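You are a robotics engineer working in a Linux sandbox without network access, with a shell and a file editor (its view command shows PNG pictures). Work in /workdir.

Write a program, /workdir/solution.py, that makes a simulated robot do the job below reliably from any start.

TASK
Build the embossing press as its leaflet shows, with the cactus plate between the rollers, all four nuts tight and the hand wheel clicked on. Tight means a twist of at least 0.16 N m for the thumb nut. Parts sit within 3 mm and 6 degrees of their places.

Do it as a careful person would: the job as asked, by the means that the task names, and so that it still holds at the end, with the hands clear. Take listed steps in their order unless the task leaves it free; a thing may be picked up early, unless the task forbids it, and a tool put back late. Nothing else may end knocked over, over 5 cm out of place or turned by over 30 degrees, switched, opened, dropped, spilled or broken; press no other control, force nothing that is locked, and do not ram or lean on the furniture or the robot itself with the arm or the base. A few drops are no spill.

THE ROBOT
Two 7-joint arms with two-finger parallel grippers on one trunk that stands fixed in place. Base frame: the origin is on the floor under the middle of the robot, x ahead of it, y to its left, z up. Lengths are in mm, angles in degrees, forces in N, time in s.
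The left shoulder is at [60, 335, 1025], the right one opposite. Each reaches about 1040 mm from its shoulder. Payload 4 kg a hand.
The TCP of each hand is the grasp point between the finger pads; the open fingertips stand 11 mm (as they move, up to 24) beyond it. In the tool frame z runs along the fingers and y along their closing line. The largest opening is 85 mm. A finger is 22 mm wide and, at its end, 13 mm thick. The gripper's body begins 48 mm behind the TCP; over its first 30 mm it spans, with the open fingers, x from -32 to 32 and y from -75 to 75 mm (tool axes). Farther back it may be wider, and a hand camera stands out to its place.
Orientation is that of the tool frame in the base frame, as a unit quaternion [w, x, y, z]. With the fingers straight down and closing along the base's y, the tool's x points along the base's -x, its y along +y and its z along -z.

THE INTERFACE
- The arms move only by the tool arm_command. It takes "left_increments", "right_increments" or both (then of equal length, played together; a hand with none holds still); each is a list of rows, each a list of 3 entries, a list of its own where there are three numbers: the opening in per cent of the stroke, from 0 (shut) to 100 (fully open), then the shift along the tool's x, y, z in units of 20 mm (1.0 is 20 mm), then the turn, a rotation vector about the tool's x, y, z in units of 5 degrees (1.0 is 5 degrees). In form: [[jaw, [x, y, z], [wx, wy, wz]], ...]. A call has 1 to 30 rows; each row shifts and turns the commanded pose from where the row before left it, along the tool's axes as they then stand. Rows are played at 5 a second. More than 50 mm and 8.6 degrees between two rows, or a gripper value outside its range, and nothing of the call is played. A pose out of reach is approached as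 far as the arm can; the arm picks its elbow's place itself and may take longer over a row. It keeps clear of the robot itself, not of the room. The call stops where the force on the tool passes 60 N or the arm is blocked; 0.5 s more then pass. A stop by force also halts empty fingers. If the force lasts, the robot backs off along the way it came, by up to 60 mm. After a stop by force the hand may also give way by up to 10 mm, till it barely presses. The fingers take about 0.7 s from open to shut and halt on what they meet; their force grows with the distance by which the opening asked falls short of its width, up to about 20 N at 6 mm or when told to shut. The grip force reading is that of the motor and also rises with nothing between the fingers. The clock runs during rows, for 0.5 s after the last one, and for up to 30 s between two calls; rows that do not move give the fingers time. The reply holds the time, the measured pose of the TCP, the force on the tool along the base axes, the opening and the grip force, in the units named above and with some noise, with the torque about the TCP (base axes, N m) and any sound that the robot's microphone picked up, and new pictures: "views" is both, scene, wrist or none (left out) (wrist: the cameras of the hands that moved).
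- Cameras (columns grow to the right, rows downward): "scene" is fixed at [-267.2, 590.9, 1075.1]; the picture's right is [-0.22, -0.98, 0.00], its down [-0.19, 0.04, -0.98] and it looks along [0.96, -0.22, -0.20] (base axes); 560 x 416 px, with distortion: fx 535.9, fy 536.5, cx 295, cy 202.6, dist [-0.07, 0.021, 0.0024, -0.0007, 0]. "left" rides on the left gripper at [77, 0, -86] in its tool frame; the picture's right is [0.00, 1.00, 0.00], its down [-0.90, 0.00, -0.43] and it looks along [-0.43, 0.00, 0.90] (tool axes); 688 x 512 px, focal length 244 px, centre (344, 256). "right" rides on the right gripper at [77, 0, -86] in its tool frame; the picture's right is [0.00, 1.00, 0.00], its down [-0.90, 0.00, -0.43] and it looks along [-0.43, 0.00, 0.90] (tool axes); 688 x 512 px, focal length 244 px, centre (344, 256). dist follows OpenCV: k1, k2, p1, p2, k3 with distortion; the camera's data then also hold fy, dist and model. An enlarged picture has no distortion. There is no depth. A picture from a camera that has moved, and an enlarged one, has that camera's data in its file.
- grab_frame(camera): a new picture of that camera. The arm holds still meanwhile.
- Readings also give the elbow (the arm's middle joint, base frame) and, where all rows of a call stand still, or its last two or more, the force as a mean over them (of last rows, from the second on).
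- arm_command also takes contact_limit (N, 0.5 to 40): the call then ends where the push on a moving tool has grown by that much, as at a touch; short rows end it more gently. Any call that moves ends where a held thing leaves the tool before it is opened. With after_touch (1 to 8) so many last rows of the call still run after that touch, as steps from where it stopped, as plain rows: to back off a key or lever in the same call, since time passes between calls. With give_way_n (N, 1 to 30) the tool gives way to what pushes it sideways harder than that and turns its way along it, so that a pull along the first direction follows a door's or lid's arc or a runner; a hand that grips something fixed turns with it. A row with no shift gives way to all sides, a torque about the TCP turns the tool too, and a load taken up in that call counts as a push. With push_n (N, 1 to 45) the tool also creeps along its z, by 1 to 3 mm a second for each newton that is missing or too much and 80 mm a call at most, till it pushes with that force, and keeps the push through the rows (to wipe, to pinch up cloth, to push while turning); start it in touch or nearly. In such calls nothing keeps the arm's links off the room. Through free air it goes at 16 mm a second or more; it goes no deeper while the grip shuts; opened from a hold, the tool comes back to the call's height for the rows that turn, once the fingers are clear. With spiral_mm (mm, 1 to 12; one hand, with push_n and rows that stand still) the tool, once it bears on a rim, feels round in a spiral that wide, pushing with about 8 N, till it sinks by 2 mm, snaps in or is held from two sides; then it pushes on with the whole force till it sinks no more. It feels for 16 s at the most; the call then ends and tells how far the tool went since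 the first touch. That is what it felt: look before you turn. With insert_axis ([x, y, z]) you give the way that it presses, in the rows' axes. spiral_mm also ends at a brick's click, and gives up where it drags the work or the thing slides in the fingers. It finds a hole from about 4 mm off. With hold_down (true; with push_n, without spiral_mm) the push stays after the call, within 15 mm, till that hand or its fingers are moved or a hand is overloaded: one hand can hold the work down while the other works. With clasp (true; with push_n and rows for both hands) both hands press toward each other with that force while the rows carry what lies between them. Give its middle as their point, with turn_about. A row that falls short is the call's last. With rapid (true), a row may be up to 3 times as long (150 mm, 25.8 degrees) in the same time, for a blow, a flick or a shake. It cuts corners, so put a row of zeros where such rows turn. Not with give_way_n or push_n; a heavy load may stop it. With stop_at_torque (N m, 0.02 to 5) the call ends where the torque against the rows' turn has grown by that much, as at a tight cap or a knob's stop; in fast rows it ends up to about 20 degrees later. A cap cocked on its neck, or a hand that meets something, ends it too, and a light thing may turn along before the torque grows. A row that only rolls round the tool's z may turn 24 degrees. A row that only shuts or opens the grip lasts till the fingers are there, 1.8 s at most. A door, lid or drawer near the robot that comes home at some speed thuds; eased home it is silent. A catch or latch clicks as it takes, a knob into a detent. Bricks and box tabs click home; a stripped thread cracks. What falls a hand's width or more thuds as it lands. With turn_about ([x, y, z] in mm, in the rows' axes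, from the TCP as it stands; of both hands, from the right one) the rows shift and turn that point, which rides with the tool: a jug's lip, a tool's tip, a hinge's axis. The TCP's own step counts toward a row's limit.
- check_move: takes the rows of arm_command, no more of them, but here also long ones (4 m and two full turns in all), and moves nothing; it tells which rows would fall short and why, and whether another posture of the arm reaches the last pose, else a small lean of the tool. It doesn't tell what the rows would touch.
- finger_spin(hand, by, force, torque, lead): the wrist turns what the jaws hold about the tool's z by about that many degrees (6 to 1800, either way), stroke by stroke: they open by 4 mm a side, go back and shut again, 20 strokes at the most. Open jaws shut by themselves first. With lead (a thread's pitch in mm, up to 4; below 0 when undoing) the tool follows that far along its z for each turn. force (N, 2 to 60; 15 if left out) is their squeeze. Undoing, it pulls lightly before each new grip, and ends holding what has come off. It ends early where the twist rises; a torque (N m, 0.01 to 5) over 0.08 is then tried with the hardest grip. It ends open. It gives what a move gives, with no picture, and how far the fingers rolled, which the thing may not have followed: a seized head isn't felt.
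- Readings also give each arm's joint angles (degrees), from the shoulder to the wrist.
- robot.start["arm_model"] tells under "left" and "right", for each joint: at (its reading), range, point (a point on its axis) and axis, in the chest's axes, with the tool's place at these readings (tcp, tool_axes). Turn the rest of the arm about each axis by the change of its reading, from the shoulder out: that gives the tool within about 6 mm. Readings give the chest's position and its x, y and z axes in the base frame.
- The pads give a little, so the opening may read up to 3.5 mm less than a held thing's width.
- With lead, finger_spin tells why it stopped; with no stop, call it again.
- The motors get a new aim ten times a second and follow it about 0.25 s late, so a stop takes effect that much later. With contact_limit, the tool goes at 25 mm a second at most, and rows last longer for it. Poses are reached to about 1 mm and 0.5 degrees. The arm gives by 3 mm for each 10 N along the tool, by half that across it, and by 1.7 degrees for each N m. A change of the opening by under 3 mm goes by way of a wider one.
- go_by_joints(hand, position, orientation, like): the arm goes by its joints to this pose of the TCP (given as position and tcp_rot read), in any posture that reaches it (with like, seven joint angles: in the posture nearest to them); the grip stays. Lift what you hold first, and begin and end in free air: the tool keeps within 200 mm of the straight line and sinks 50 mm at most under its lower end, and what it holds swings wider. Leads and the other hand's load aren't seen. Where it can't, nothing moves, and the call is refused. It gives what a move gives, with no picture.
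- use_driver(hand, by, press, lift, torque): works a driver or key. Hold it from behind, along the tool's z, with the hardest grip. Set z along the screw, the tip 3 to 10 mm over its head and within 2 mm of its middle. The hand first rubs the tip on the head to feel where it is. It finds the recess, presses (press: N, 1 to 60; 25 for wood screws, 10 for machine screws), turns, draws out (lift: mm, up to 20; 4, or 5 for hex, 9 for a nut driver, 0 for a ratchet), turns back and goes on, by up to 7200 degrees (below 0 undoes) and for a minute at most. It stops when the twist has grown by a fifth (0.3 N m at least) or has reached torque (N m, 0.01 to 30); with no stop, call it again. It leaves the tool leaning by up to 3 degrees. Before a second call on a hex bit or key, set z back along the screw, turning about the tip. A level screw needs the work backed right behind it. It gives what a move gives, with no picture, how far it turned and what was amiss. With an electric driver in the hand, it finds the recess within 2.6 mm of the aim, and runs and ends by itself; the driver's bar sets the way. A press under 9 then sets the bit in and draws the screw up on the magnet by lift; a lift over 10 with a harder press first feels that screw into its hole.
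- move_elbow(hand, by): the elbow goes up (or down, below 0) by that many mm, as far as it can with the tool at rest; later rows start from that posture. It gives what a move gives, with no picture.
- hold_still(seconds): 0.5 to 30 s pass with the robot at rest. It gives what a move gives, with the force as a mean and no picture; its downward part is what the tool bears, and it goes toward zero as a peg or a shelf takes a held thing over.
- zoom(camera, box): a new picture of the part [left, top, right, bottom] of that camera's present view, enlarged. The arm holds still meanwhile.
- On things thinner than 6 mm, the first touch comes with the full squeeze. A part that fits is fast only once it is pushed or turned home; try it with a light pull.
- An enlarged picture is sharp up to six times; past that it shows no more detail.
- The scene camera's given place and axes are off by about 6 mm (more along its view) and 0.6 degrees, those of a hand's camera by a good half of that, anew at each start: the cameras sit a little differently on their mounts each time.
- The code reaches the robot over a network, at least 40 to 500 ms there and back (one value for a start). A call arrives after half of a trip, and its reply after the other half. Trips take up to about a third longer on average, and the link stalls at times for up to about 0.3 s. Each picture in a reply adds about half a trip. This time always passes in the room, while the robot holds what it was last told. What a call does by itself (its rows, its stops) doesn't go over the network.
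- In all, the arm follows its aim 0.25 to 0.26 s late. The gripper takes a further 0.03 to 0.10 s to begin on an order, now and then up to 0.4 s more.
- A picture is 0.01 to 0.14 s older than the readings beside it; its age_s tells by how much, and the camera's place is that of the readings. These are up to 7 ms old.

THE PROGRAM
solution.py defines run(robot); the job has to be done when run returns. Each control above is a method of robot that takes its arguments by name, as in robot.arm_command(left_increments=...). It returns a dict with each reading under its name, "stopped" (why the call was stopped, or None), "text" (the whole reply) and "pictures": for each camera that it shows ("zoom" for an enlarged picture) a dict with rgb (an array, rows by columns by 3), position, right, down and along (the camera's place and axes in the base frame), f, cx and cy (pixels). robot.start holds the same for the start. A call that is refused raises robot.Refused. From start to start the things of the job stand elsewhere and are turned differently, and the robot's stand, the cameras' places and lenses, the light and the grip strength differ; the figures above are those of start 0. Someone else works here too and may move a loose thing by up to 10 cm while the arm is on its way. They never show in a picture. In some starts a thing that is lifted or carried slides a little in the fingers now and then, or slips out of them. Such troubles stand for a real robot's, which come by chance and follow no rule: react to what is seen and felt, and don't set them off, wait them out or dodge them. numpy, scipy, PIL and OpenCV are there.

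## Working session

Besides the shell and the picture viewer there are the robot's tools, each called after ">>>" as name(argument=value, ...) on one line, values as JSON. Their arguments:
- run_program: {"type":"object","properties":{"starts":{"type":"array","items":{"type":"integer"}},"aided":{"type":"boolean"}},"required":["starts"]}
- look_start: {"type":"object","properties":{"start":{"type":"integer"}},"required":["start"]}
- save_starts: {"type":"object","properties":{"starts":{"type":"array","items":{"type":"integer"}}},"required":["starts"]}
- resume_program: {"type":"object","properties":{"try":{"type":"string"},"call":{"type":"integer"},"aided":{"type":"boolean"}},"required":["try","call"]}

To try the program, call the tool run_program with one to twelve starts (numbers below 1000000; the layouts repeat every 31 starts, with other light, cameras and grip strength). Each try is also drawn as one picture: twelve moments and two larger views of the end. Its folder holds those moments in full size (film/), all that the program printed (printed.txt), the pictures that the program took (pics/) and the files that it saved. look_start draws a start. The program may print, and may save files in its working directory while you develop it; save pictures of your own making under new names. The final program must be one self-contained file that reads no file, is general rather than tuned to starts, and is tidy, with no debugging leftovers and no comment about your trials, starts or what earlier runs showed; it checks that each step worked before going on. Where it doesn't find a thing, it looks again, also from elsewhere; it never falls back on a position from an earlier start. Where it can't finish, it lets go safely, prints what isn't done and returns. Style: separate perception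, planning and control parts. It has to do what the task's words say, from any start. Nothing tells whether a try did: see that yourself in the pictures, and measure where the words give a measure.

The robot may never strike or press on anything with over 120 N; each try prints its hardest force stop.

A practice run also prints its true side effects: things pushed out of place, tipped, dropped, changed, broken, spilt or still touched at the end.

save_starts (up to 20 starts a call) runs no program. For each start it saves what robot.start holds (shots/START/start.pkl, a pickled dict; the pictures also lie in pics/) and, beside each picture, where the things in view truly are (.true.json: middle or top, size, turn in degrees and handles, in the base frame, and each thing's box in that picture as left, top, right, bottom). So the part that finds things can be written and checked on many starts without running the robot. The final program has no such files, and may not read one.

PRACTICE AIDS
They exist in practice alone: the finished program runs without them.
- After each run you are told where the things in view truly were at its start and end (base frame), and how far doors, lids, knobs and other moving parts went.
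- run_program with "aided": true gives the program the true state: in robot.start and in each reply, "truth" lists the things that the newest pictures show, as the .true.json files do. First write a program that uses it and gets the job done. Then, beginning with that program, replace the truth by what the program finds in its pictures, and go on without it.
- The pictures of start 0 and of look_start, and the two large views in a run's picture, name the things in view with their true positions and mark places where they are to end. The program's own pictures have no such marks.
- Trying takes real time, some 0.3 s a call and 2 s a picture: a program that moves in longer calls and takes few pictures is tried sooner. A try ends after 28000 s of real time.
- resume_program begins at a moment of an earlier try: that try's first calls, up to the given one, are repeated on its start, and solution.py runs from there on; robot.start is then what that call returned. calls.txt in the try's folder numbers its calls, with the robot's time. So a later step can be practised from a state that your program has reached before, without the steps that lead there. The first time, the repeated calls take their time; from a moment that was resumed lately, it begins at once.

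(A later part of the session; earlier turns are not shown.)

>>> run_program(starts=[204,205,207,208,209,210,211,213,214,216,217,218])

```text
start 204: the program ran to its end; ended at 2556 s after 821 calls; force stops 0; side effects: none; picture: runs/032_start204/film.png
truly, at the start (base frame, mm): brass bearing block middle [741.0, 130.0, 756.0], turned -102.0 degrees; brass bearing block middle [597.0, 251.0, 756.0], turned 29.0 degrees; brass bearing block middle [555.0, 294.0, 756.0], turned -80.0 degrees; brass bearing block middle [698.0, 243.0, 756.0], turned 33.0 degrees; steel roller middle [457.0, 514.0, 761.0], turned -39.0 degrees; black roller middle [412.0, 563.0, 761.0], turned -39.0 degrees; cactus embossing plate middle [672.0, 459.0, 759.0], turned -45.0 degrees; feed table middle [478.0, 371.0, 749.0], turned -76.0 degrees; yellow cap bar middle [726.0, 190.0, 745.0], turned -142.0 degrees; feed table middle [781.0, 350.0, 759.0], turned -45.0 degrees; yellow cap bar middle [351.0, 589.0, 745.0], turned 45.0 degrees; thumb nut middle [495.0, 612.0, 747.0], turned 54.0 degrees; thumb nut middle [451.0, 692.0, 747.0], turned 119.0 degrees; thumb nut middle [612.0, 770.0, 747.0], turned -124.0 degrees; thumb nut middle [525.0, 722.0, 747.0], turned -63.0 degrees; red hand wheel middle [855.0, 203.0, 771.0], turned -80.0 degrees
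truly, at the end (base frame, mm): brass bearing block middle [562.0, 350.0, 799.0], turned -45.0 degrees; brass bearing block middle [562.0, 350.0, 766.0], turned -45.0 degrees; brass bearing block middle [619.0, 407.0, 766.0], turned -45.0 degrees; brass bearing block middle [619.0, 407.0, 799.0], turned -45.0 degrees; steel roller middle [585.0, 372.0, 777.0], turned -45.0 degrees; black roller middle [589.0, 378.0, 809.0], turned -45.0 degrees; cactus embossing plate middle [591.0, 379.0, 793.0], turned -45.0 degrees; feed table middle [631.0, 337.0, 787.0], turned 135.0 degrees; yellow cap bar middle [562.0, 350.0, 820.0], turned 134.0 degrees; feed table middle [550.0, 419.0, 787.0], turned -45.0 degrees; yellow cap bar middle [619.0, 405.0, 820.0], turned -45.0 degrees; thumb nut middle [598.0, 427.0, 832.0], turned 16.0 degrees; thumb nut middle [639.0, 386.0, 832.0], turned 66.0 degrees; thumb nut middle [583.0, 329.0, 832.0], turned 34.0 degrees; thumb nut middle [542.0, 370.0, 832.0], turned 76.0 degrees; red hand wheel middle [544.0, 331.0, 777.0], turned -45.0 degrees
The press is built.

start 205: the program ran to its end; ended at 1927 s after 539 calls; force stops 0; side effects: none; picture: runs/032_start205/film.png
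truly, at the start (base frame, mm): brass bearing block middle [656.0, 232.0, 756.0], turned 57.0 degrees; brass bearing block middle [401.0, 379.0, 756.0], turned 178.0 degrees; brass bearing block middle [579.0, 211.0, 756.0], turned -104.0 degrees; brass bearing block middle [713.0, 182.0, 756.0], turned 26.0 degrees; steel roller middle [325.0, 498.0, 761.0], turned -57.0 degrees; black roller middle [297.0, 558.0, 761.0], turned -57.0 degrees; cactus embossing plate middle [563.0, 486.0, 759.0], turned -44.0 degrees; feed table middle [411.0, 596.0, 758.0], turned -44.0 degrees; yellow cap bar middle [846.0, 349.0, 745.0], turned -87.0 degrees; feed table middle [482.0, 289.0, 743.0], turned 141.0 degrees; yellow cap bar middle [345.0, 628.0, 745.0], turned 132.0 degrees; thumb nut middle [342.0, 766.0, 747.0], turned 48.0 degrees; thumb nut middle [380.0, 688.0, 747.0], turned 63.0 degrees; thumb nut middle [477.0, 794.0, 747.0], turned 66.0 degrees; thumb nut middle [454.0, 731.0, 747.0], turned 6.0 degrees; red hand wheel middle [763.0, 293.0, 771.0], turned -24.0 degrees
truly, at the end (base frame, mm): brass bearing block middle [456.0, 385.0, 766.0], turned -45.0 degrees; brass bearing block middle [456.0, 385.0, 799.0], turned 135.0 degrees; brass bearing block middle [513.0, 442.0, 766.0], turned 135.0 degrees; brass bearing block middle [513.0, 442.0, 799.0], turned 135.0 degrees; steel roller middle [478.0, 408.0, 777.0], turned -45.0 degrees; black roller middle [484.0, 414.0, 809.0], turned -45.0 degrees; cactus embossing plate middle [485.0, 415.0, 793.0], turned -45.0 degrees; feed table middle [525.0, 373.0, 787.0], turned -45.0 degrees; yellow cap bar middle [457.0, 386.0, 820.0], turned -45.0 degrees; feed table middle [444.0, 455.0, 787.0], turned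 -45.0 degrees; yellow cap bar middle [512.0, 442.0, 820.0], turned 135.0 degrees; thumb nut middle [533.0, 421.0, 832.0], turned -27.0 degrees; thumb nut middle [492.0, 462.0, 832.0], turned 17.0 degrees; thumb nut middle [477.0, 365.0, 832.0], turned -89.0 degrees; thumb nut middle [436.0, 406.0, 832.0], turned -119.0 degrees; red hand wheel middle [437.0, 367.0, 777.0], turned -45.0 degrees
The press is built.

start 207: the program ran to its end; ended at 1834 s after 597 calls; force stops 0; side effects: none; picture: runs/032_start207/film.png
truly, at the start (base frame, mm): brass bearing block middle [923.0, 384.0, 756.0], turned 88.0 degrees; brass bearing block middle [618.0, 281.0, 756.0], turned 49.0 degrees; brass bearing block middle [941.0, 321.0, 756.0], turned -161.0 degrees; brass bearing block middle [698.0, 209.0, 756.0], turned 155.0 degrees; steel roller middle [419.0, 544.0, 761.0], turned -62.0 degrees; black roller middle [396.0, 607.0, 761.0], turned -62.0 degrees; cactus embossing plate middle [637.0, 495.0, 759.0], turned -45.0 degrees; feed table middle [462.0, 791.0, 757.0], turned 31.0 degrees; yellow cap bar middle [567.0, 270.0, 745.0], turned -45.0 degrees; feed table middle [694.0, 353.0, 743.0], turned 44.0 degrees; yellow cap bar middle [559.0, 798.0, 745.0], turned -154.0 degrees; thumb nut middle [400.0, 741.0, 747.0], turned 39.0 degrees; thumb nut middle [446.0, 691.0, 747.0], turned 73.0 degrees; thumb nut middle [497.0, 724.0, 747.0], turned 48.0 degrees; red hand wheel middle [789.0, 270.0, 771.0], turned -53.0 degrees; roller cradle middle [412.0, 577.0, 747.0], turned -62.0 degrees
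truly, at the end (base frame, mm): brass bearing block middle [527.0, 385.0, 799.0], turned 135.0 degrees; brass bearing block middle [584.0, 442.0, 766.0], turned -45.0 degrees; brass bearing block middle [584.0, 442.0, 799.0], turned 135.0 degrees; brass bearing block middle [527.0, 385.0, 766.0], turned 135.0 degrees; steel roller middle [550.0, 407.0, 777.0], turned -45.0 degrees; black roller middle [555.0, 414.0, 809.0], turned -45.0 degrees; cactus embossing plate middle [555.0, 414.0, 793.0], turned -45.0 degrees; feed table middle [596.0, 372.0, 787.0], turned -45.0 degrees; yellow cap bar middle [583.0, 441.0, 820.0], turned -45.0 degrees; feed table middle [515.0, 454.0, 787.0], turned 134.0 degrees; yellow cap bar middle [527.0, 386.0, 820.0], turned 135.0 degrees; thumb nut middle [506.0, 406.0, 832.0], turned -35.0 degrees; thumb nut middle [563.0, 462.0, 832.0], turned 17.0 degrees; thumb nut middle [547.0, 365.0, 832.0], turned -43.0 degrees; thumb nut middle [604.0, 421.0, 832.0], turned -77.0 degrees; red hand wheel middle [509.0, 366.0, 777.0], turned -45.0 degrees
truly, parts that move: door turns from 0 (shut) to 100 (open) degrees: 0 at the start, 0 to 0 on the way, 0 at the end
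The press is built.

start 208: the program ran to its end; ended at 2045 s after 573 calls; force stops 0; side effects: none; picture: runs/032_start208/film.png
truly, at the start (base frame, mm): brass bearing block middle [688.0, 244.0, 756.0], turned -95.0 degrees; brass bearing block middle [530.0, 241.0, 756.0], turned 54.0 degrees; brass bearing block middle [598.0, 179.0, 756.0], turned -3.0 degrees; brass bearing block middle [670.0, 180.0, 756.0], turned 14.0 degrees; steel roller middle [387.0, 493.0, 761.0], turned -35.0 degrees; black roller middle [338.0, 539.0, 761.0], turned -35.0 degrees; cactus embossing plate middle [610.0, 425.0, 759.0], turned 129.0 degrees; feed table middle [453.0, 422.0, 748.0], turned 45.0 degrees; yellow cap bar middle [719.0, 101.0, 745.0], turned -130.0 degrees; feed table middle [805.0, 162.0, 743.0], turned -56.0 degrees; yellow cap bar middle [423.0, 581.0, 745.0], turned -45.0 degrees; thumb nut middle [378.0, 674.0, 747.0], turned 42.0 degrees; thumb nut middle [455.0, 626.0, 747.0], turned -12.0 degrees; thumb nut middle [498.0, 722.0, 747.0], turned 31.0 degrees; thumb nut middle [539.0, 690.0, 747.0], turned 60.0 degrees; red hand wheel middle [844.0, 251.0, 771.0], turned -55.0 degrees
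truly, at the end (base frame, mm): brass bearing block middle [527.0, 314.0, 799.0], turned -45.0 degrees; brass bearing block middle [584.0, 372.0, 766.0], turned -45.0 degrees; brass bearing block middle [526.0, 315.0, 766.0], turned -45.0 degrees; brass bearing block middle [584.0, 371.0, 799.0], turned -45.0 degrees; steel roller middle [549.0, 337.0, 777.0], turned -45.0 degrees; black roller middle [556.0, 343.0, 809.0], turned -45.0 degrees; cactus embossing plate middle [555.0, 343.0, 793.0], turned -45.0 degrees; feed table middle [596.0, 302.0, 787.0], turned -44.0 degrees; yellow cap bar middle [583.0, 371.0, 820.0], turned 135.0 degrees; feed table middle [514.0, 384.0, 787.0], turned -45.0 degrees; yellow cap bar middle [527.0, 315.0, 820.0], turned -45.0 degrees; thumb nut middle [547.0, 294.0, 832.0], turned -34.0 degrees; thumb nut middle [563.0, 392.0, 832.0], turned -65.0 degrees; thumb nut middle [604.0, 351.0, 832.0], turned -47.0 degrees; thumb nut middle [506.0, 335.0, 832.0], turned -89.0 degrees; red hand wheel middle [508.0, 296.0, 777.0], turned -45.0 degrees
The press is built.

start 209: the program ran to its end; ended at 1901 s after 586 calls; force stops 0; side effects: none; picture: runs/032_start209/film.png
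truly, at the start (base frame, mm): brass bearing block middle [531.0, 308.0, 756.0], turned -156.0 degrees; brass bearing block middle [814.0, 217.0, 756.0], turned 149.0 degrees; brass bearing block middle [877.0, 210.0, 756.0], turned 39.0 degrees; brass bearing block middle [725.0, 128.0, 756.0], turned 175.0 degrees; steel roller middle [428.0, 483.0, 761.0], turned -50.0 degrees; black roller middle [393.0, 540.0, 761.0], turned -50.0 degrees; cactus embossing plate middle [599.0, 480.0, 759.0], turned -46.0 degrees; feed table middle [486.0, 376.0, 750.0], turned -171.0 degrees; yellow cap bar middle [673.0, 226.0, 745.0], turned -45.0 degrees; feed table middle [701.0, 256.0, 749.0], turned -127.0 degrees; yellow cap bar middle [555.0, 802.0, 745.0], turned 50.0 degrees; thumb nut middle [576.0, 752.0, 747.0], turned 40.0 degrees; thumb nut middle [587.0, 635.0, 747.0], turned -87.0 degrees; thumb nut middle [618.0, 779.0, 747.0], turned 28.0 degrees; thumb nut middle [665.0, 713.0, 747.0], turned 36.0 degrees; red hand wheel middle [792.0, 313.0, 771.0], turned -35.0 degrees
truly, at the end (base frame, mm): brass bearing block middle [619.0, 406.0, 766.0], turned 135.0 degrees; brass bearing block middle [619.0, 407.0, 799.0], turned 135.0 degrees; brass bearing block middle [563.0, 350.0, 799.0], turned -45.0 degrees; brass bearing block middle [563.0, 350.0, 766.0], turned 135.0 degrees; steel roller middle [585.0, 372.0, 777.0], turned -45.0 degrees; black roller middle [591.0, 378.0, 809.0], turned -45.0 degrees; cactus embossing plate middle [592.0, 379.0, 793.0], turned -44.0 degrees; feed table middle [631.0, 338.0, 787.0], turned -45.0 degrees; yellow cap bar middle [620.0, 406.0, 820.0], turned -45.0 degrees; feed table middle [549.0, 419.0, 787.0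], turned 135.0 degrees; yellow cap bar middle [563.0, 349.0, 820.0], turned -45.0 degrees; thumb nut middle [598.0, 427.0, 832.0], turned 29.0 degrees; thumb nut middle [639.0, 386.0, 832.0], turned -94.0 degrees; thumb nut middle [583.0, 329.0, 832.0], turned 86.0 degrees; thumb nut middle [542.0, 370.0, 832.0], turned 178.0 degrees; red hand wheel middle [544.0, 331.0, 777.0], turned -45.0 degrees
The press is built.

start 210: the program ran to its end; ended at 1969 s after 553 calls; force stops 0; side effects: none; picture: runs/032_start210/film.png
truly, at the start (base frame, mm): brass bearing block middle [614.0, 296.0, 756.0], turned -40.0 degrees; brass bearing block middle [813.0, 395.0, 756.0], turned 57.0 degrees; brass bearing block middle [395.0, 377.0, 756.0], turned 74.0 degrees; brass bearing block middle [569.0, 253.0, 756.0], turned -83.0 degrees; steel roller middle [299.0, 556.0, 761.0], turned -48.0 degrees; black roller middle [262.0, 611.0, 761.0], turned -48.0 degrees; cactus embossing plate middle [563.0, 475.0, 759.0], turned -45.0 degrees; feed table middle [399.0, 836.0, 751.0], turned -144.0 degrees; yellow cap bar middle [699.0, 143.0, 745.0], turned -136.0 degrees; feed table middle [735.0, 201.0, 749.0], turned 101.0 degrees; yellow cap bar middle [446.0, 855.0, 745.0], turned 22.0 degrees; thumb nut middle [354.0, 716.0, 747.0], turned 63.0 degrees; thumb nut middle [346.0, 645.0, 747.0], turned 56.0 degrees; thumb nut middle [486.0, 810.0, 747.0], turned 30.0 degrees; thumb nut middle [456.0, 738.0, 747.0], turned 50.0 degrees; red hand wheel middle [779.0, 336.0, 771.0], turned -48.0 degrees
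truly, at the end (base frame, mm): brass bearing block middle [513.0, 442.0, 799.0], turned -45.0 degrees; brass bearing block middle [456.0, 385.0, 799.0], turned 135.0 degrees; brass bearing block middle [513.0, 442.0, 766.0], turned -45.0 degrees; brass bearing block middle [456.0, 385.0, 766.0], turned -45.0 degrees; steel roller middle [479.0, 407.0, 777.0], turned -46.0 degrees; black roller middle [485.0, 414.0, 809.0], turned -45.0 degrees; cactus embossing plate middle [485.0, 414.0, 793.0], turned -46.0 degrees; feed table middle [526.0, 373.0, 787.0], turned 135.0 degrees; yellow cap bar middle [513.0, 441.0, 820.0], turned 135.0 degrees; feed table middle [443.0, 455.0, 787.0], turned 135.0 degrees; yellow cap bar middle [457.0, 386.0, 820.0], turned 135.0 degrees; thumb nut middle [533.0, 421.0, 832.0], turned 9.0 degrees; thumb nut middle [492.0, 462.0, 832.0], turned 10.0 degrees; thumb nut middle [477.0, 365.0, 832.0], turned -140.0 degrees; thumb nut middle [436.0, 406.0, 832.0], turned -82.0 degrees; red hand wheel middle [437.0, 367.0, 777.0], turned -46.0 degrees
The press is built.

start 211: the program ran to its end; ended at 1977 s after 606 calls; force stops 0; side effects: none; picture: runs/032_start211/film.png
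truly, at the start (base frame, mm): brass bearing block middle [394.0, 374.0, 756.0], turned 156.0 degrees; brass bearing block middle [664.0, 211.0, 756.0], turned -135.0 degrees; brass bearing block middle [764.0, 219.0, 756.0], turned 139.0 degrees; brass bearing block middle [612.0, 368.0, 756.0], turned 165.0 degrees; steel roller middle [291.0, 529.0, 761.0], turned -68.0 degrees; black roller middle [275.0, 594.0, 761.0], turned -68.0 degrees; cactus embossing plate middle [540.0, 513.0, 759.0], turned -46.0 degrees; feed table middle [350.0, 759.0, 757.0], turned -34.0 degrees; yellow cap bar middle [642.0, 159.0, 745.0], turned -44.0 degrees; feed table middle [483.0, 305.0, 749.0], turned -31.0 degrees; yellow cap bar middle [479.0, 838.0, 745.0], turned -165.0 degrees; thumb nut middle [353.0, 655.0, 747.0], turned 36.0 degrees; thumb nut middle [399.0, 807.0, 747.0], turned 68.0 degrees; thumb nut middle [433.0, 774.0, 747.0], turned 35.0 degrees; red hand wheel middle [811.0, 369.0, 771.0], turned -66.0 degrees; plate rest middle [540.0, 513.0, 748.0], turned -46.0 degrees
truly, at the end (base frame, mm): brass bearing block middle [456.0, 385.0, 766.0], turned -45.0 degrees; brass bearing block middle [513.0, 442.0, 799.0], turned 135.0 degrees; brass bearing block middle [456.0, 385.0, 799.0], turned -45.0 degrees; brass bearing block middle [513.0, 442.0, 766.0], turned 135.0 degrees; steel roller middle [478.0, 408.0, 777.0], turned -46.0 degrees; black roller middle [485.0, 414.0, 809.0], turned -45.0 degrees; cactus embossing plate middle [485.0, 414.0, 793.0], turned -45.0 degrees; feed table middle [525.0, 373.0, 787.0], turned 135.0 degrees; yellow cap bar middle [513.0, 442.0, 820.0], turned -45.0 degrees; feed table middle [443.0, 454.0, 787.0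], turned -45.0 degrees; yellow cap bar middle [456.0, 385.0, 820.0], turned -45.0 degrees; thumb nut middle [477.0, 365.0, 832.0], turned -51.0 degrees; thumb nut middle [492.0, 462.0, 832.0], turned -19.0 degrees; thumb nut middle [436.0, 406.0, 832.0], turned -1.0 degrees; thumb nut middle [533.0, 421.0, 832.0], turned -81.0 degrees; red hand wheel middle [437.0, 367.0, 777.0], turned -46.0 degrees
truly, parts that move: door turns from 0 (shut) to 100 (open) degrees: 0 at the start, 0 to 0 on the way, 0 at the end
The press is built.

start 213: the program ran to its end; ended at 2096 s after 696 calls; force stops 0; side effects: none; picture: runs/032_start213/film.png
truly, at the start (base frame, mm): brass bearing block middle [427.0, 337.0, 756.0], turned 135.0 degrees; brass bearing block middle [628.0, 263.0, 756.0], turned -131.0 degrees; brass bearing block middle [562.0, 255.0, 756.0], turned 93.0 degrees; brass bearing block middle [665.0, 226.0, 756.0], turned 130.0 degrees; steel roller middle [351.0, 467.0, 761.0], turned -73.0 degrees; black roller middle [341.0, 533.0, 761.0], turned -73.0 degrees; cactus embossing plate middle [599.0, 442.0, 759.0], turned -47.0 degrees; feed table middle [499.0, 781.0, 743.0], turned -53.0 degrees; yellow cap bar middle [839.0, 334.0, 745.0], turned 19.0 degrees; feed table middle [730.0, 129.0, 743.0], turned 77.0 degrees; yellow cap bar middle [385.0, 633.0, 745.0], turned -48.0 degrees; thumb nut middle [357.0, 704.0, 747.0], turned 45.0 degrees; thumb nut middle [424.0, 662.0, 747.0], turned -52.0 degrees; thumb nut middle [404.0, 740.0, 747.0], turned 33.0 degrees; thumb nut middle [466.0, 720.0, 747.0], turned 66.0 degrees; red hand wheel middle [783.0, 247.0, 771.0], turned -66.0 degrees
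truly, at the end (base frame, mm): brass bearing block middle [549.0, 407.0, 766.0], turned -45.0 degrees; brass bearing block middle [549.0, 407.0, 799.0], turned 135.0 degrees; brass bearing block middle [492.0, 350.0, 766.0], turned 135.0 degrees; brass bearing block middle [492.0, 350.0, 799.0], turned 135.0 degrees; steel roller middle [514.0, 372.0, 777.0], turned -45.0 degrees; black roller middle [521.0, 379.0, 809.0], turned -45.0 degrees; cactus embossing plate middle [521.0, 380.0, 793.0], turned -46.0 degrees; feed table middle [560.0, 337.0, 787.0], turned 135.0 degrees; yellow cap bar middle [492.0, 351.0, 820.0], turned -45.0 degrees; feed table middle [479.0, 419.0, 787.0], turned 137.0 degrees; yellow cap bar middle [548.0, 406.0, 820.0], turned -45.0 degrees; thumb nut middle [528.0, 427.0, 832.0], turned 54.0 degrees; thumb nut middle [512.0, 329.0, 832.0], turned 162.0 degrees; thumb nut middle [471.0, 370.0, 832.0], turned -48.0 degrees; thumb nut middle [569.0, 386.0, 832.0], turned -59.0 degrees; red hand wheel middle [473.0, 331.0, 777.0], turned -45.0 degrees
The press is built.

start 214: the program ran to its end; ended at 3835 s after 1351 calls; force stops 6, the hardest at 63 N; side effects: none; picture: runs/032_start214/film.png
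truly, at the start (base frame, mm): brass bearing block middle [668.0, -315.0, 756.0], turned 40.0 degrees; brass bearing block middle [546.0, -400.0, 756.0], turned 80.0 degrees; brass bearing block middle [544.0, -202.0, 756.0], turned -138.0 degrees; brass bearing block middle [551.0, -93.0, 756.0], turned 50.0 degrees; steel roller middle [609.0, 43.0, 761.0], turned -86.0 degrees; black roller middle [614.0, 109.0, 761.0], turned -86.0 degrees; cactus embossing plate middle [742.0, -121.0, 759.0], turned -87.0 degrees; feed table middle [644.0, -36.0, 751.0], turned 161.0 degrees; yellow cap bar middle [810.0, -410.0, 745.0], turned 66.0 degrees; feed table middle [660.0, -415.0, 743.0], turned 78.0 degrees; yellow cap bar middle [697.0, 173.0, 745.0], turned 6.0 degrees; thumb nut middle [873.0, 142.0, 747.0], turned -4.0 degrees; thumb nut middle [739.0, 114.0, 747.0], turned -11.0 degrees; thumb nut middle [821.0, 183.0, 747.0], turned 11.0 degrees; thumb nut middle [822.0, 116.0, 747.0], turned 161.0 degrees; red hand wheel middle [743.0, -400.0, 771.0], turned -96.0 degrees
truly, at the end (base frame, mm): brass bearing block middle [595.0, -150.0, 799.0], turned 90.0 degrees; brass bearing block middle [675.0, -150.0, 799.0], turned 90.0 degrees; brass bearing block middle [595.0, -150.0, 766.0], turned 90.0 degrees; brass bearing block middle [675.0, -150.0, 766.0], turned 90.0 degrees; steel roller middle [625.0, -149.0, 777.0], turned -90.0 degrees; black roller middle [635.0, -149.0, 809.0], turned -90.0 degrees; cactus embossing plate middle [639.0, -144.0, 793.0], turned -90.0 degrees; feed table middle [635.0, -208.0, 787.0], turned -90.0 degrees; yellow cap bar middle [676.0, -151.0, 820.0], turned -90.0 degrees; feed table middle [635.0, -92.0, 787.0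], turned 90.0 degrees; yellow cap bar middle [595.0, -149.0, 820.0], turned 90.0 degrees; thumb nut middle [675.0, -179.0, 832.0], turned -31.0 degrees; thumb nut middle [675.0, -121.0, 832.0], turned -89.0 degrees; thumb nut middle [555.0, -186.0, 747.0], turned 131.0 degrees; thumb nut middle [595.0, -121.0, 837.0], turned -19.0 degrees; red hand wheel middle [743.0, -400.0, 771.0], turned -96.0 degrees
solution.py:2812: UserWarning: Gimbal lock detected. Setting third angle to zero since it is not possible to uniquely determine all angles.
  self.handler.relay(thing, transfer)

start 216: the program ran to its end; ended at 2172 s after 657 calls; force stops 0; side effects: none; picture: runs/032_start216/film.png
truly, at the start (base frame, mm): brass bearing block middle [520.0, -476.0, 756.0], turned 121.0 degrees; brass bearing block middle [622.0, -455.0, 756.0], turned 87.0 degrees; brass bearing block middle [671.0, -293.0, 756.0], turned 17.0 degrees; brass bearing block middle [586.0, -385.0, 756.0], turned -134.0 degrees; steel roller middle [580.0, 49.0, 761.0], turned -94.0 degrees; black roller middle [593.0, 114.0, 761.0], turned -94.0 degrees; cactus embossing plate middle [727.0, -63.0, 759.0], turned 87.0 degrees; feed table middle [908.0, 186.0, 753.0], turned 12.0 degrees; yellow cap bar middle [819.0, -475.0, 745.0], turned 133.0 degrees; feed table middle [746.0, -305.0, 759.0], turned -86.0 degrees; thumb nut middle [707.0, 76.0, 747.0], turned 30.0 degrees; thumb nut middle [765.0, 79.0, 747.0], turned -117.0 degrees; thumb nut middle [758.0, 235.0, 747.0], turned 30.0 degrees; thumb nut middle [713.0, 140.0, 747.0], turned -14.0 degrees; red hand wheel middle [660.0, -381.0, 771.0], turned -74.0 degrees; picket fence middle [558.0, 485.0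, 780.0], turned -90.0 degrees
truly, at the end (base frame, mm): brass bearing block middle [675.0, -150.0, 799.0], turned 90.0 degrees; brass bearing block middle [595.0, -150.0, 799.0], turned 90.0 degrees; brass bearing block middle [595.0, -150.0, 766.0], turned -90.0 degrees; steel roller middle [626.0, -150.0, 777.0], turned -90.0 degrees; black roller middle [635.0, -149.0, 809.0], turned -90.0 degrees; cactus embossing plate middle [634.0, -151.0, 793.0], turned -90.0 degrees; feed table middle [635.0, -92.0, 787.0], turned -90.0 degrees; yellow cap bar middle [675.0, -151.0, 820.0], turned -90.0 degrees; feed table middle [635.0, -208.0, 787.0], turned 90.0 degrees; yellow cap bar middle [596.0, -150.0, 820.0], turned 90.0 degrees; thumb nut middle [675.0, -121.0, 832.0], turned -75.0 degrees; thumb nut middle [595.0, -121.0, 832.0], turned -163.0 degrees; thumb nut middle [595.0, -179.0, 832.0], turned -122.0 degrees; thumb nut middle [675.0, -179.0, 832.0], turned -122.0 degrees; red hand wheel middle [569.0, -150.0, 777.0], turned -90.0 degrees; picket fence middle [558.0, 485.0, 780.0], turned -90.0 degrees
The press is built.

start 217: the program ran to its end; ended at 1909 s after 577 calls; force stops 0; side effects: none; picture: runs/032_start217/film.png
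truly, at the start (base frame, mm): brass bearing block middle [429.0, 345.0, 756.0], turned -129.0 degrees; brass bearing block middle [578.0, 229.0, 756.0], turned -50.0 degrees; brass bearing block middle [886.0, 174.0, 756.0], turned 93.0 degrees; brass bearing block middle [721.0, 81.0, 756.0], turned 48.0 degrees; steel roller middle [393.0, 401.0, 761.0], turned -45.0 degrees; black roller middle [353.0, 455.0, 761.0], turned -45.0 degrees; cactus embossing plate middle [635.0, 418.0, 759.0], turned -45.0 degrees; feed table middle [426.0, 563.0, 749.0], turned 159.0 degrees; yellow cap bar middle [688.0, 209.0, 745.0], turned -99.0 degrees; feed table middle [767.0, 185.0, 743.0], turned 140.0 degrees; yellow cap bar middle [386.0, 553.0, 745.0], turned -21.0 degrees; thumb nut middle [601.0, 636.0, 747.0], turned 35.0 degrees; thumb nut middle [465.0, 479.0, 747.0], turned 15.0 degrees; thumb nut middle [448.0, 649.0, 747.0], turned 29.0 degrees; thumb nut middle [531.0, 610.0, 747.0], turned 72.0 degrees; red hand wheel middle [817.0, 242.0, 771.0], turned -45.0 degrees
truly, at the end (base frame, mm): brass bearing block middle [584.0, 371.0, 766.0], turned 135.0 degrees; brass bearing block middle [527.0, 314.0, 766.0], turned -45.0 degrees; brass bearing block middle [527.0, 314.0, 799.0], turned 135.0 degrees; brass bearing block middle [584.0, 371.0, 799.0], turned -45.0 degrees; steel roller middle [550.0, 336.0, 777.0], turned -45.0 degrees; black roller middle [556.0, 343.0, 809.0], turned -45.0 degrees; cactus embossing plate middle [555.0, 344.0, 793.0], turned -45.0 degrees; feed table middle [596.0, 301.0, 787.0], turned -45.0 degrees; yellow cap bar middle [527.0, 315.0, 820.0], turned -45.0 degrees; feed table middle [514.0, 384.0, 787.0], turned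 135.0 degrees; yellow cap bar middle [583.0, 371.0, 820.0], turned -45.0 degrees; thumb nut middle [547.0, 294.0, 832.0], turned -125.0 degrees; thumb nut middle [563.0, 392.0, 832.0], turned -20.0 degrees; thumb nut middle [604.0, 351.0, 832.0], turned -48.0 degrees; thumb nut middle [506.0, 335.0, 832.0], turned 3.0 degrees; red hand wheel middle [509.0, 296.0, 777.0], turned -45.0 degrees
The press is built.

start 218: the program ran to its end; ended at 2182 s after 711 calls; force stops 0; side effects: none; picture: runs/032_start218/film.png
truly, at the start (base frame, mm): brass bearing block middle [571.0, -341.0, 756.0], turned 17.0 degrees; brass bearing block middle [591.0, -288.0, 756.0], turned -82.0 degrees; brass bearing block middle [527.0, -95.0, 756.0], turned 35.0 degrees; brass bearing block middle [537.0, -241.0, 756.0], turned 65.0 degrees; steel roller middle [597.0, 83.0, 761.0], turned -111.0 degrees; black roller middle [630.0, 141.0, 761.0], turned -111.0 degrees; cactus embossing plate middle [743.0, -83.0, 759.0], turned -95.0 degrees; feed table middle [786.0, 176.0, 757.0], turned 82.0 degrees; yellow cap bar middle [604.0, -403.0, 751.0], turned 130.0 degrees; feed table middle [596.0, -446.0, 743.0], turned 62.0 degrees; yellow cap bar middle [842.0, 263.0, 745.0], turned -168.0 degrees; thumb nut middle [874.0, 163.0, 747.0], turned 10.0 degrees; thumb nut middle [761.0, 145.0, 747.0], turned 23.0 degrees; thumb nut middle [756.0, 262.0, 747.0], turned -36.0 degrees; red hand wheel middle [767.0, -382.0, 771.0], turned -101.0 degrees; roller cradle middle [618.0, 109.0, 747.0], turned -111.0 degrees
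truly, at the end (base frame, mm): brass bearing block middle [595.0, -100.0, 766.0], turned 90.0 degrees; brass bearing block middle [675.0, -100.0, 799.0], turned 90.0 degrees; brass bearing block middle [595.0, -100.0, 799.0], turned 90.0 degrees; brass bearing block middle [675.0, -100.0, 766.0], turned 90.0 degrees; steel roller middle [626.0, -100.0, 777.0], turned -90.0 degrees; black roller middle [635.0, -99.0, 809.0], turned -90.0 degrees; cactus embossing plate middle [635.0, -101.0, 793.0], turned -90.0 degrees; feed table middle [635.0, -158.0, 787.0], turned 90.0 degrees; yellow cap bar middle [675.0, -100.0, 820.0], turned -91.0 degrees; feed table middle [635.0, -42.0, 787.0], turned 90.0 degrees; yellow cap bar middle [596.0, -99.0, 820.0], turned -90.0 degrees; thumb nut middle [595.0, -129.0, 832.0], turned -19.0 degrees; thumb nut middle [675.0, -71.0, 832.0], turned -31.0 degrees; thumb nut middle [595.0, -71.0, 832.0], turned -154.0 degrees; thumb nut middle [675.0, -129.0, 832.0], turned -33.0 degrees; red hand wheel middle [569.0, -100.0, 777.0], turned -90.0 degrees
The press is built.
```

```bash
cd /workdir; grep -E "MEASURED|DEVPLATE" runs/032_*/log.txt | cut -c10-100; python3 dev/s.py 032_start214 'thumb nut 3' 400 | grep -vE "^[0-9]+ (hover|SEAT|in hand)" | cut -c1-200 | head -90
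```

```text
start204/log.txt:DEVPLATE [8.36 1.74 0.  ]
start204/log.txt:MEASURED cactus plate [7.8 1.1 52.8 -0.5 0.3 0.2] 0.8452599271322295 333
start204/log.txt:MEASURED cactus plate [0.1 0.6 52.7 0.4 0.2 -0.0] 0.909093423568014 350
start205/log.txt:DEVPLATE [ 1.13 -1.56  0.  ]
start205/log.txt:MEASURED cactus plate [0.7 -4.1 52.6 0.0 0.1 -0.4] 0.9254396910025826 350
start205/log.txt:MEASURED cactus plate [-0.7 0.7 52.5 0.3 -0.1 0.5] 0.963054856298408 328
start207/log.txt:DEVPLATE [ 1.15 -1.5   0.  ]
start207/log.txt:MEASURED cactus plate [2.9 -1.2 52.5 1.2 -0.3 0.4] 0.9437077508087837 314
start207/log.txt:MEASURED cactus plate [0.0 -1.2 52.4 -0.1 0.3 0.1] 0.9412778108772804 316
start208/log.txt:DEVPLATE [-5.07  0.07  0.  ]
start208/log.txt:MEASURED cactus plate [-4.5 -1.3 52.5 0.0 -0.4 -0.0] 0.9412189941749156 33
start208/log.txt:MEASURED cactus plate [-4.3 -2.1 52.6 -0.2 -0.3 -0.0] 0.9276921650275035 3
start208/log.txt:MEASURED cactus plate [0.4 0.1 52.6 0.7 0.0 -0.0] 0.9397500703190474 345
start209/log.txt:DEVPLATE [2.18 1.66 0.  ]
start209/log.txt:MEASURED cactus plate [2.4 1.2 52.5 -0.2 0.0 0.6] 0.948950198983347 340
start209/log.txt:MEASURED cactus plate [0.1 1.2 52.7 0.7 0.1 -0.4] 0.9251798390561919 362
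start210/log.txt:DEVPLATE [3.33 2.03 0.  ]
start210/log.txt:MEASURED cactus plate [4.3 0.1 52.6 0.1 0.0 -0.4] 0.9180428883291128 344
start210/log.txt:MEASURED cactus plate [0.3 0.5 52.5 -0.3 -0.2 0.4] 0.9534848442021362 326
start211/log.txt:DEVPLATE [ 2.22 -0.96  0.  ]
start211/log.txt:MEASURED cactus plate [2.5 -0.5 52.6 0.2 -0.1 0.4] 0.9535823911773628 335
start211/log.txt:MEASURED cactus plate [0.0 -0.6 52.7 0.3 0.2 -0.0] 0.9157176575612742 373
start213/log.txt:MEASURED cactus plate [-0.4 1.7 52.6 -1.2 -0.1 0.1] 0.8652606198359065 355
start214/log.txt:DEVPLATE [-6.13  3.84  0.  ]
start216/log.txt:MEASURED cactus plate [1.2 -0.7 52.6 0.3 0.0 0.2] 0.9198008321978126 349
start217/log.txt:MEASURED cactus plate [-0.3 0.0 52.6 -0.0 -0.2 0.3] 0.909557722142559 341
start218/log.txt:MEASURED cactus plate [1.2 0.2 52.7 0.1 0.1 -0.0] 0.9308849316083692 349
802 STEP thumb nut 3 802
807 inspected [167.5 31.3 7 -177.5 0.1 0] 0.54
807 TRANSFER right [0 0 22.7 90 0 180] [167.5 31.3 29.7 92.5 0 179.9] [-29 -40 114.7 105 0 -180] [ 0.  0. 30.] 40 40 1.34
815    slid [-1.1 -4 -0.5 0.7 -0.5 -33.6] 0.83 79 firm 0.43 82
821 inserted 8.82 [6.9 1.1 -6 -0.1 0.1 -0.2] [-1.6 -0.2  1.1]
822 arm_command the right tool went since the first touch: [-0.7, 0.9, -6.5] | stopped in row 3 (right hand): it sank and bears again, or is held from two sides
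822 spiralled 1.43 [1.2 -2 -0.6 -0.2 1.3 0.1] [-1.3 -0.1 -0.6]
823    slid [0.8 -0.3 2.8 0 0.3 1.3] 0.81 61 firm 0.79 62
823 to go -3.24
824 finger_spin fingers rolled: 97 | strokes: 2 | stopped: the grip shut on nothing
825 finger_spin fingers rolled: 0 | strokes: 0 | stopped: the jaws are shut, and hold nothing
826 finger_spin fingers rolled: 0 | strokes: 0 | stopped: the jaws are shut, and hold nothing
827 finger_spin fingers rolled: 0 | strokes: 0 | stopped: the jaws are shut, and hold nothing
828 finger_spin fingers rolled: 0 | strokes: 0 | stopped: the jaws are shut, and hold nothing
829 finger_spin fingers rolled: 0 | strokes: 0 | stopped: the jaws are shut, and hold nothing
830 finger_spin fingers rolled: 0 | strokes: 0 | stopped: the jaws are shut, and hold nothing
832 PRINT thumb nut 3: the thumb nut has left the hand
832 STEP thumb nut 3 832
842 DOUBT cactus plate
848 plate balance -0.64 3292.70
848 inspected [-6.9 3.1 51.3 0.1 -0.2 -0.1] 0.92
855 inspected [-333.3 188 7 -179.5 0 -0] 0.77
855 STAGING thumb nut right [0 8.3 21.2 -90 -37.5 180] [-329.1 180.9 28.2 120.5 -37.5 -180] [171 -23.1 28.2 15 -37.5 180] 40 53.12
874 STEP thumb nut 3 874
878 inspected [177.1 -21.9 7 105.1 0 -0.1] 0.64
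878 TRANSFER right [0 0 22.7 90 0 180] [177.1 -21.9 29.7 90.1 0 179.9] [-29 -40 114.7 105 0 -180] [ 0.  0. 30.] 40 40 1.34
892    slid [0.2 -3.5 -0.1 -0.1 0.1 -30.2] 0.76 63 firm 0.41 62
894    slid [-0.1 1.2 4.3 0 -0.2 5.3] 0.81 62 firm 0.78 62
896 inserted 18.01 [10.3 -0.1 -14.8 0 0.2 -0.2] [ 0.4 -0.   0.9]
897 spiralled 18.41 [8.9 0.5 -16.1 0.7 0.1 -0.5] [ 3.  -1.4  8.8]
898    slid [-0.2 0.8 3.8 0 0.2 1.5] 0.81 61 firm 0.78 63
898 to go 13.30
900    slid [0 0.6 2.6 0 0.1 0.1] 0.80 62 firm 0.74 62
902 inserted 19.09 [9.9 -1.2 -16.3 -0.4 0.2 0] [ 0.1 -0.8  1.4]
903 spiralled 18.27 [9.5 -2.1 -15.6 0.5 0.1 -0.1] [ 2.3 -3.4  9. ]
904    slid [-0.1 2 6.8 0 0.1 9.5] 0.79 61 firm 0.73 63
904 to go 12.89
906    slid [-0.1 2 6.5 0 0.1 8.8] 0.80 61 firm 0.72 62
908 inserted 19.29 [10.9 0.7 -16 -0.5 0.2 0.1] [-0.6 -0.6  0.4]
909 spiralled 18.70 [9.4 -0.2 -16.2 0 0.2 0.1] [ 2.3 -0.8  8.5]
910    slid [0 0.2 1.4 0.1 -0.3 -1.2] 0.77 62 firm 0.75 62
910 to go 13.62
911 PRINT thumb nut 3: the thumb nut doesn't go in
911 STEP thumb nut 3 911
925 inspected [178.2 -20.8 7 -60 0 -0] 0.84
925 TRANSFER right [0 0 22.7 90 0 180] [178.2 -20.8 29.7 90 0 -180] [-29 -40 114.7 105 0 -180] [ 0.  0. 30.] 40 40 1.32
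933    slid [-0.2 0 -2.3 0 0 -0.1] 0.91 73 firm 0.90 70
939    slid [0 -2.9 -0.7 0 -0.1 -33.9] 0.70 58 firm 0.48 62
940 PRINT thumb nut 3: the thumb nut met something before its seat
940 STEP thumb nut 3 940
954 inspected [178.4 -21.8 7 -60.3 0.1 -0.1] 0.74
954 TRANSFER right [0 0 22.7 90 0 180] [178.4 -21.8 29.7 89.8 0 -179.8] [-29 -40 114.7 105 0 -180] [ 0.  0. 30.] 40 40 1.37
968    slid [-0.1 -2 -0.8 0 -0.1 -16.8] 0.80 63 firm 0.52 61
972 inserted 17.25 [6.8 -0.5 -15.9 0.3 0.5 0.1] [ 0.9 -0.3  0.4]
973 spiralled 18.25 [7.1 -2.8 -16.9 0.4 0.6 -0.2] [1.7 0.3 9.4]
974 to go 12.83
978 inserted 18.27 [6.1 -2 -17.2 0.2 0.3 0.1] [ 0.4 -0.9  1.3]
979 spiralled 17.70 [6 -2.4 -16.6 0 0.7 0.5] [-1.  -2.4  6.8]
980 to go 12.30
984 inserted 17.47 [5.3 -1.5 -16.6 0.5 0.6 -0.2] [-0.3 -0.5  0.4]
985 spiralled 17.30 [5.9 -1.8 -16.2 0.5 0.9 -0.1] [ 3.8 -2.3  7.3]
986 to go 11.92
987 PRINT thumb nut 3: the thumb nut doesn't go in
987 STEP thumb nut 3 987
998 inspected [179.6 -20.9 7 44.2 0.1 -0.1] 0.81
998 TRANSFER right [0 0 22.7 90 0 180] [179.6 -20.9 29.7 89.2 0.1 -180] [-29 -40 114.7 105 0 -180] [ 0.  0. 30.] 40 40 1.38
1014 inserted 17.82 [1.1 -0.4 -17.8 0.4 0.1 -0.1] [0.3 0.1 0.7]
1015 spiralled 17.72 [1.6 -1.1 -17.7 0.4 0.1 0.4] [-1.7 -2.6  6.7]
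1016 to go 12.26
1020 inserted 17.72 [-0.6 0.6 -17.7 0.5 0.3 -0.1] [ 0.2 -0.8  0.4]
1021 spiralled 17.32 [0.6 0.3 -17.3 0.4 0.1 -0.1] [-0.6 -2.6  8.5]
1022 to go 11.87
1026 inserted 17.11 [-1.1 1.7 -17.1 0.3 -0.2 -0.5] [ 1.3 -0.5  0.3]
1027 spiralled 17.20 [-1.2 -0.9 -17.2 0.7 0.4 0] [-3.8  0.3  7.2]
1028 to go 11.71
1029 PRINT thumb nut 3: the thumb nut doesn't go in
1029 STEP thumb nut 3 1029
1040 inspected [172.4 -23.8 7 0.6 -0.1 0] 0.81
1040 TRANSFER right [0 0 22.7 90 0 180] [172.4 -23.8 29.7 90.6 0 179.9] [-29 -40 114.7 105 0 -180] [ 0.  0. 30.] 40 40 1.36
1056 inserted 17.40 [1.4 0 -17.4 0.7 0 0.2] [-0.6 -1.   0.3]
1057 spiralled 17.39 [-0.1 0.3 -17.4 -0.5 0.4 0] [3.  0.3 8.3]
1058 to go 11.73
1062 inserted 18.33 [-0.8 -2.5 -18.3 0.8 -0.1 0] [-0.4  0.5  0.3]
1063 spiralled 18.13 [-0.4 -2.8 -18.1 0.9 -0.1 -0.1] [ 3.  -1.6  8.2]
1064 to go 12.58
1068 inserted 17.71 [1.4 -1 -17.7 0 0.2 0.2] [0.2 0.6 0.1]
1069 spiralled 17.10 [-0.1 -0.4 -17.1 1.1 0.5 -0.2] [ 4.2 -0.7  8.2]
1070 to go 11.85
1071 PRINT thumb nut 3: the thumb nut doesn't go in
1071 STEP thumb nut 3 1071
```

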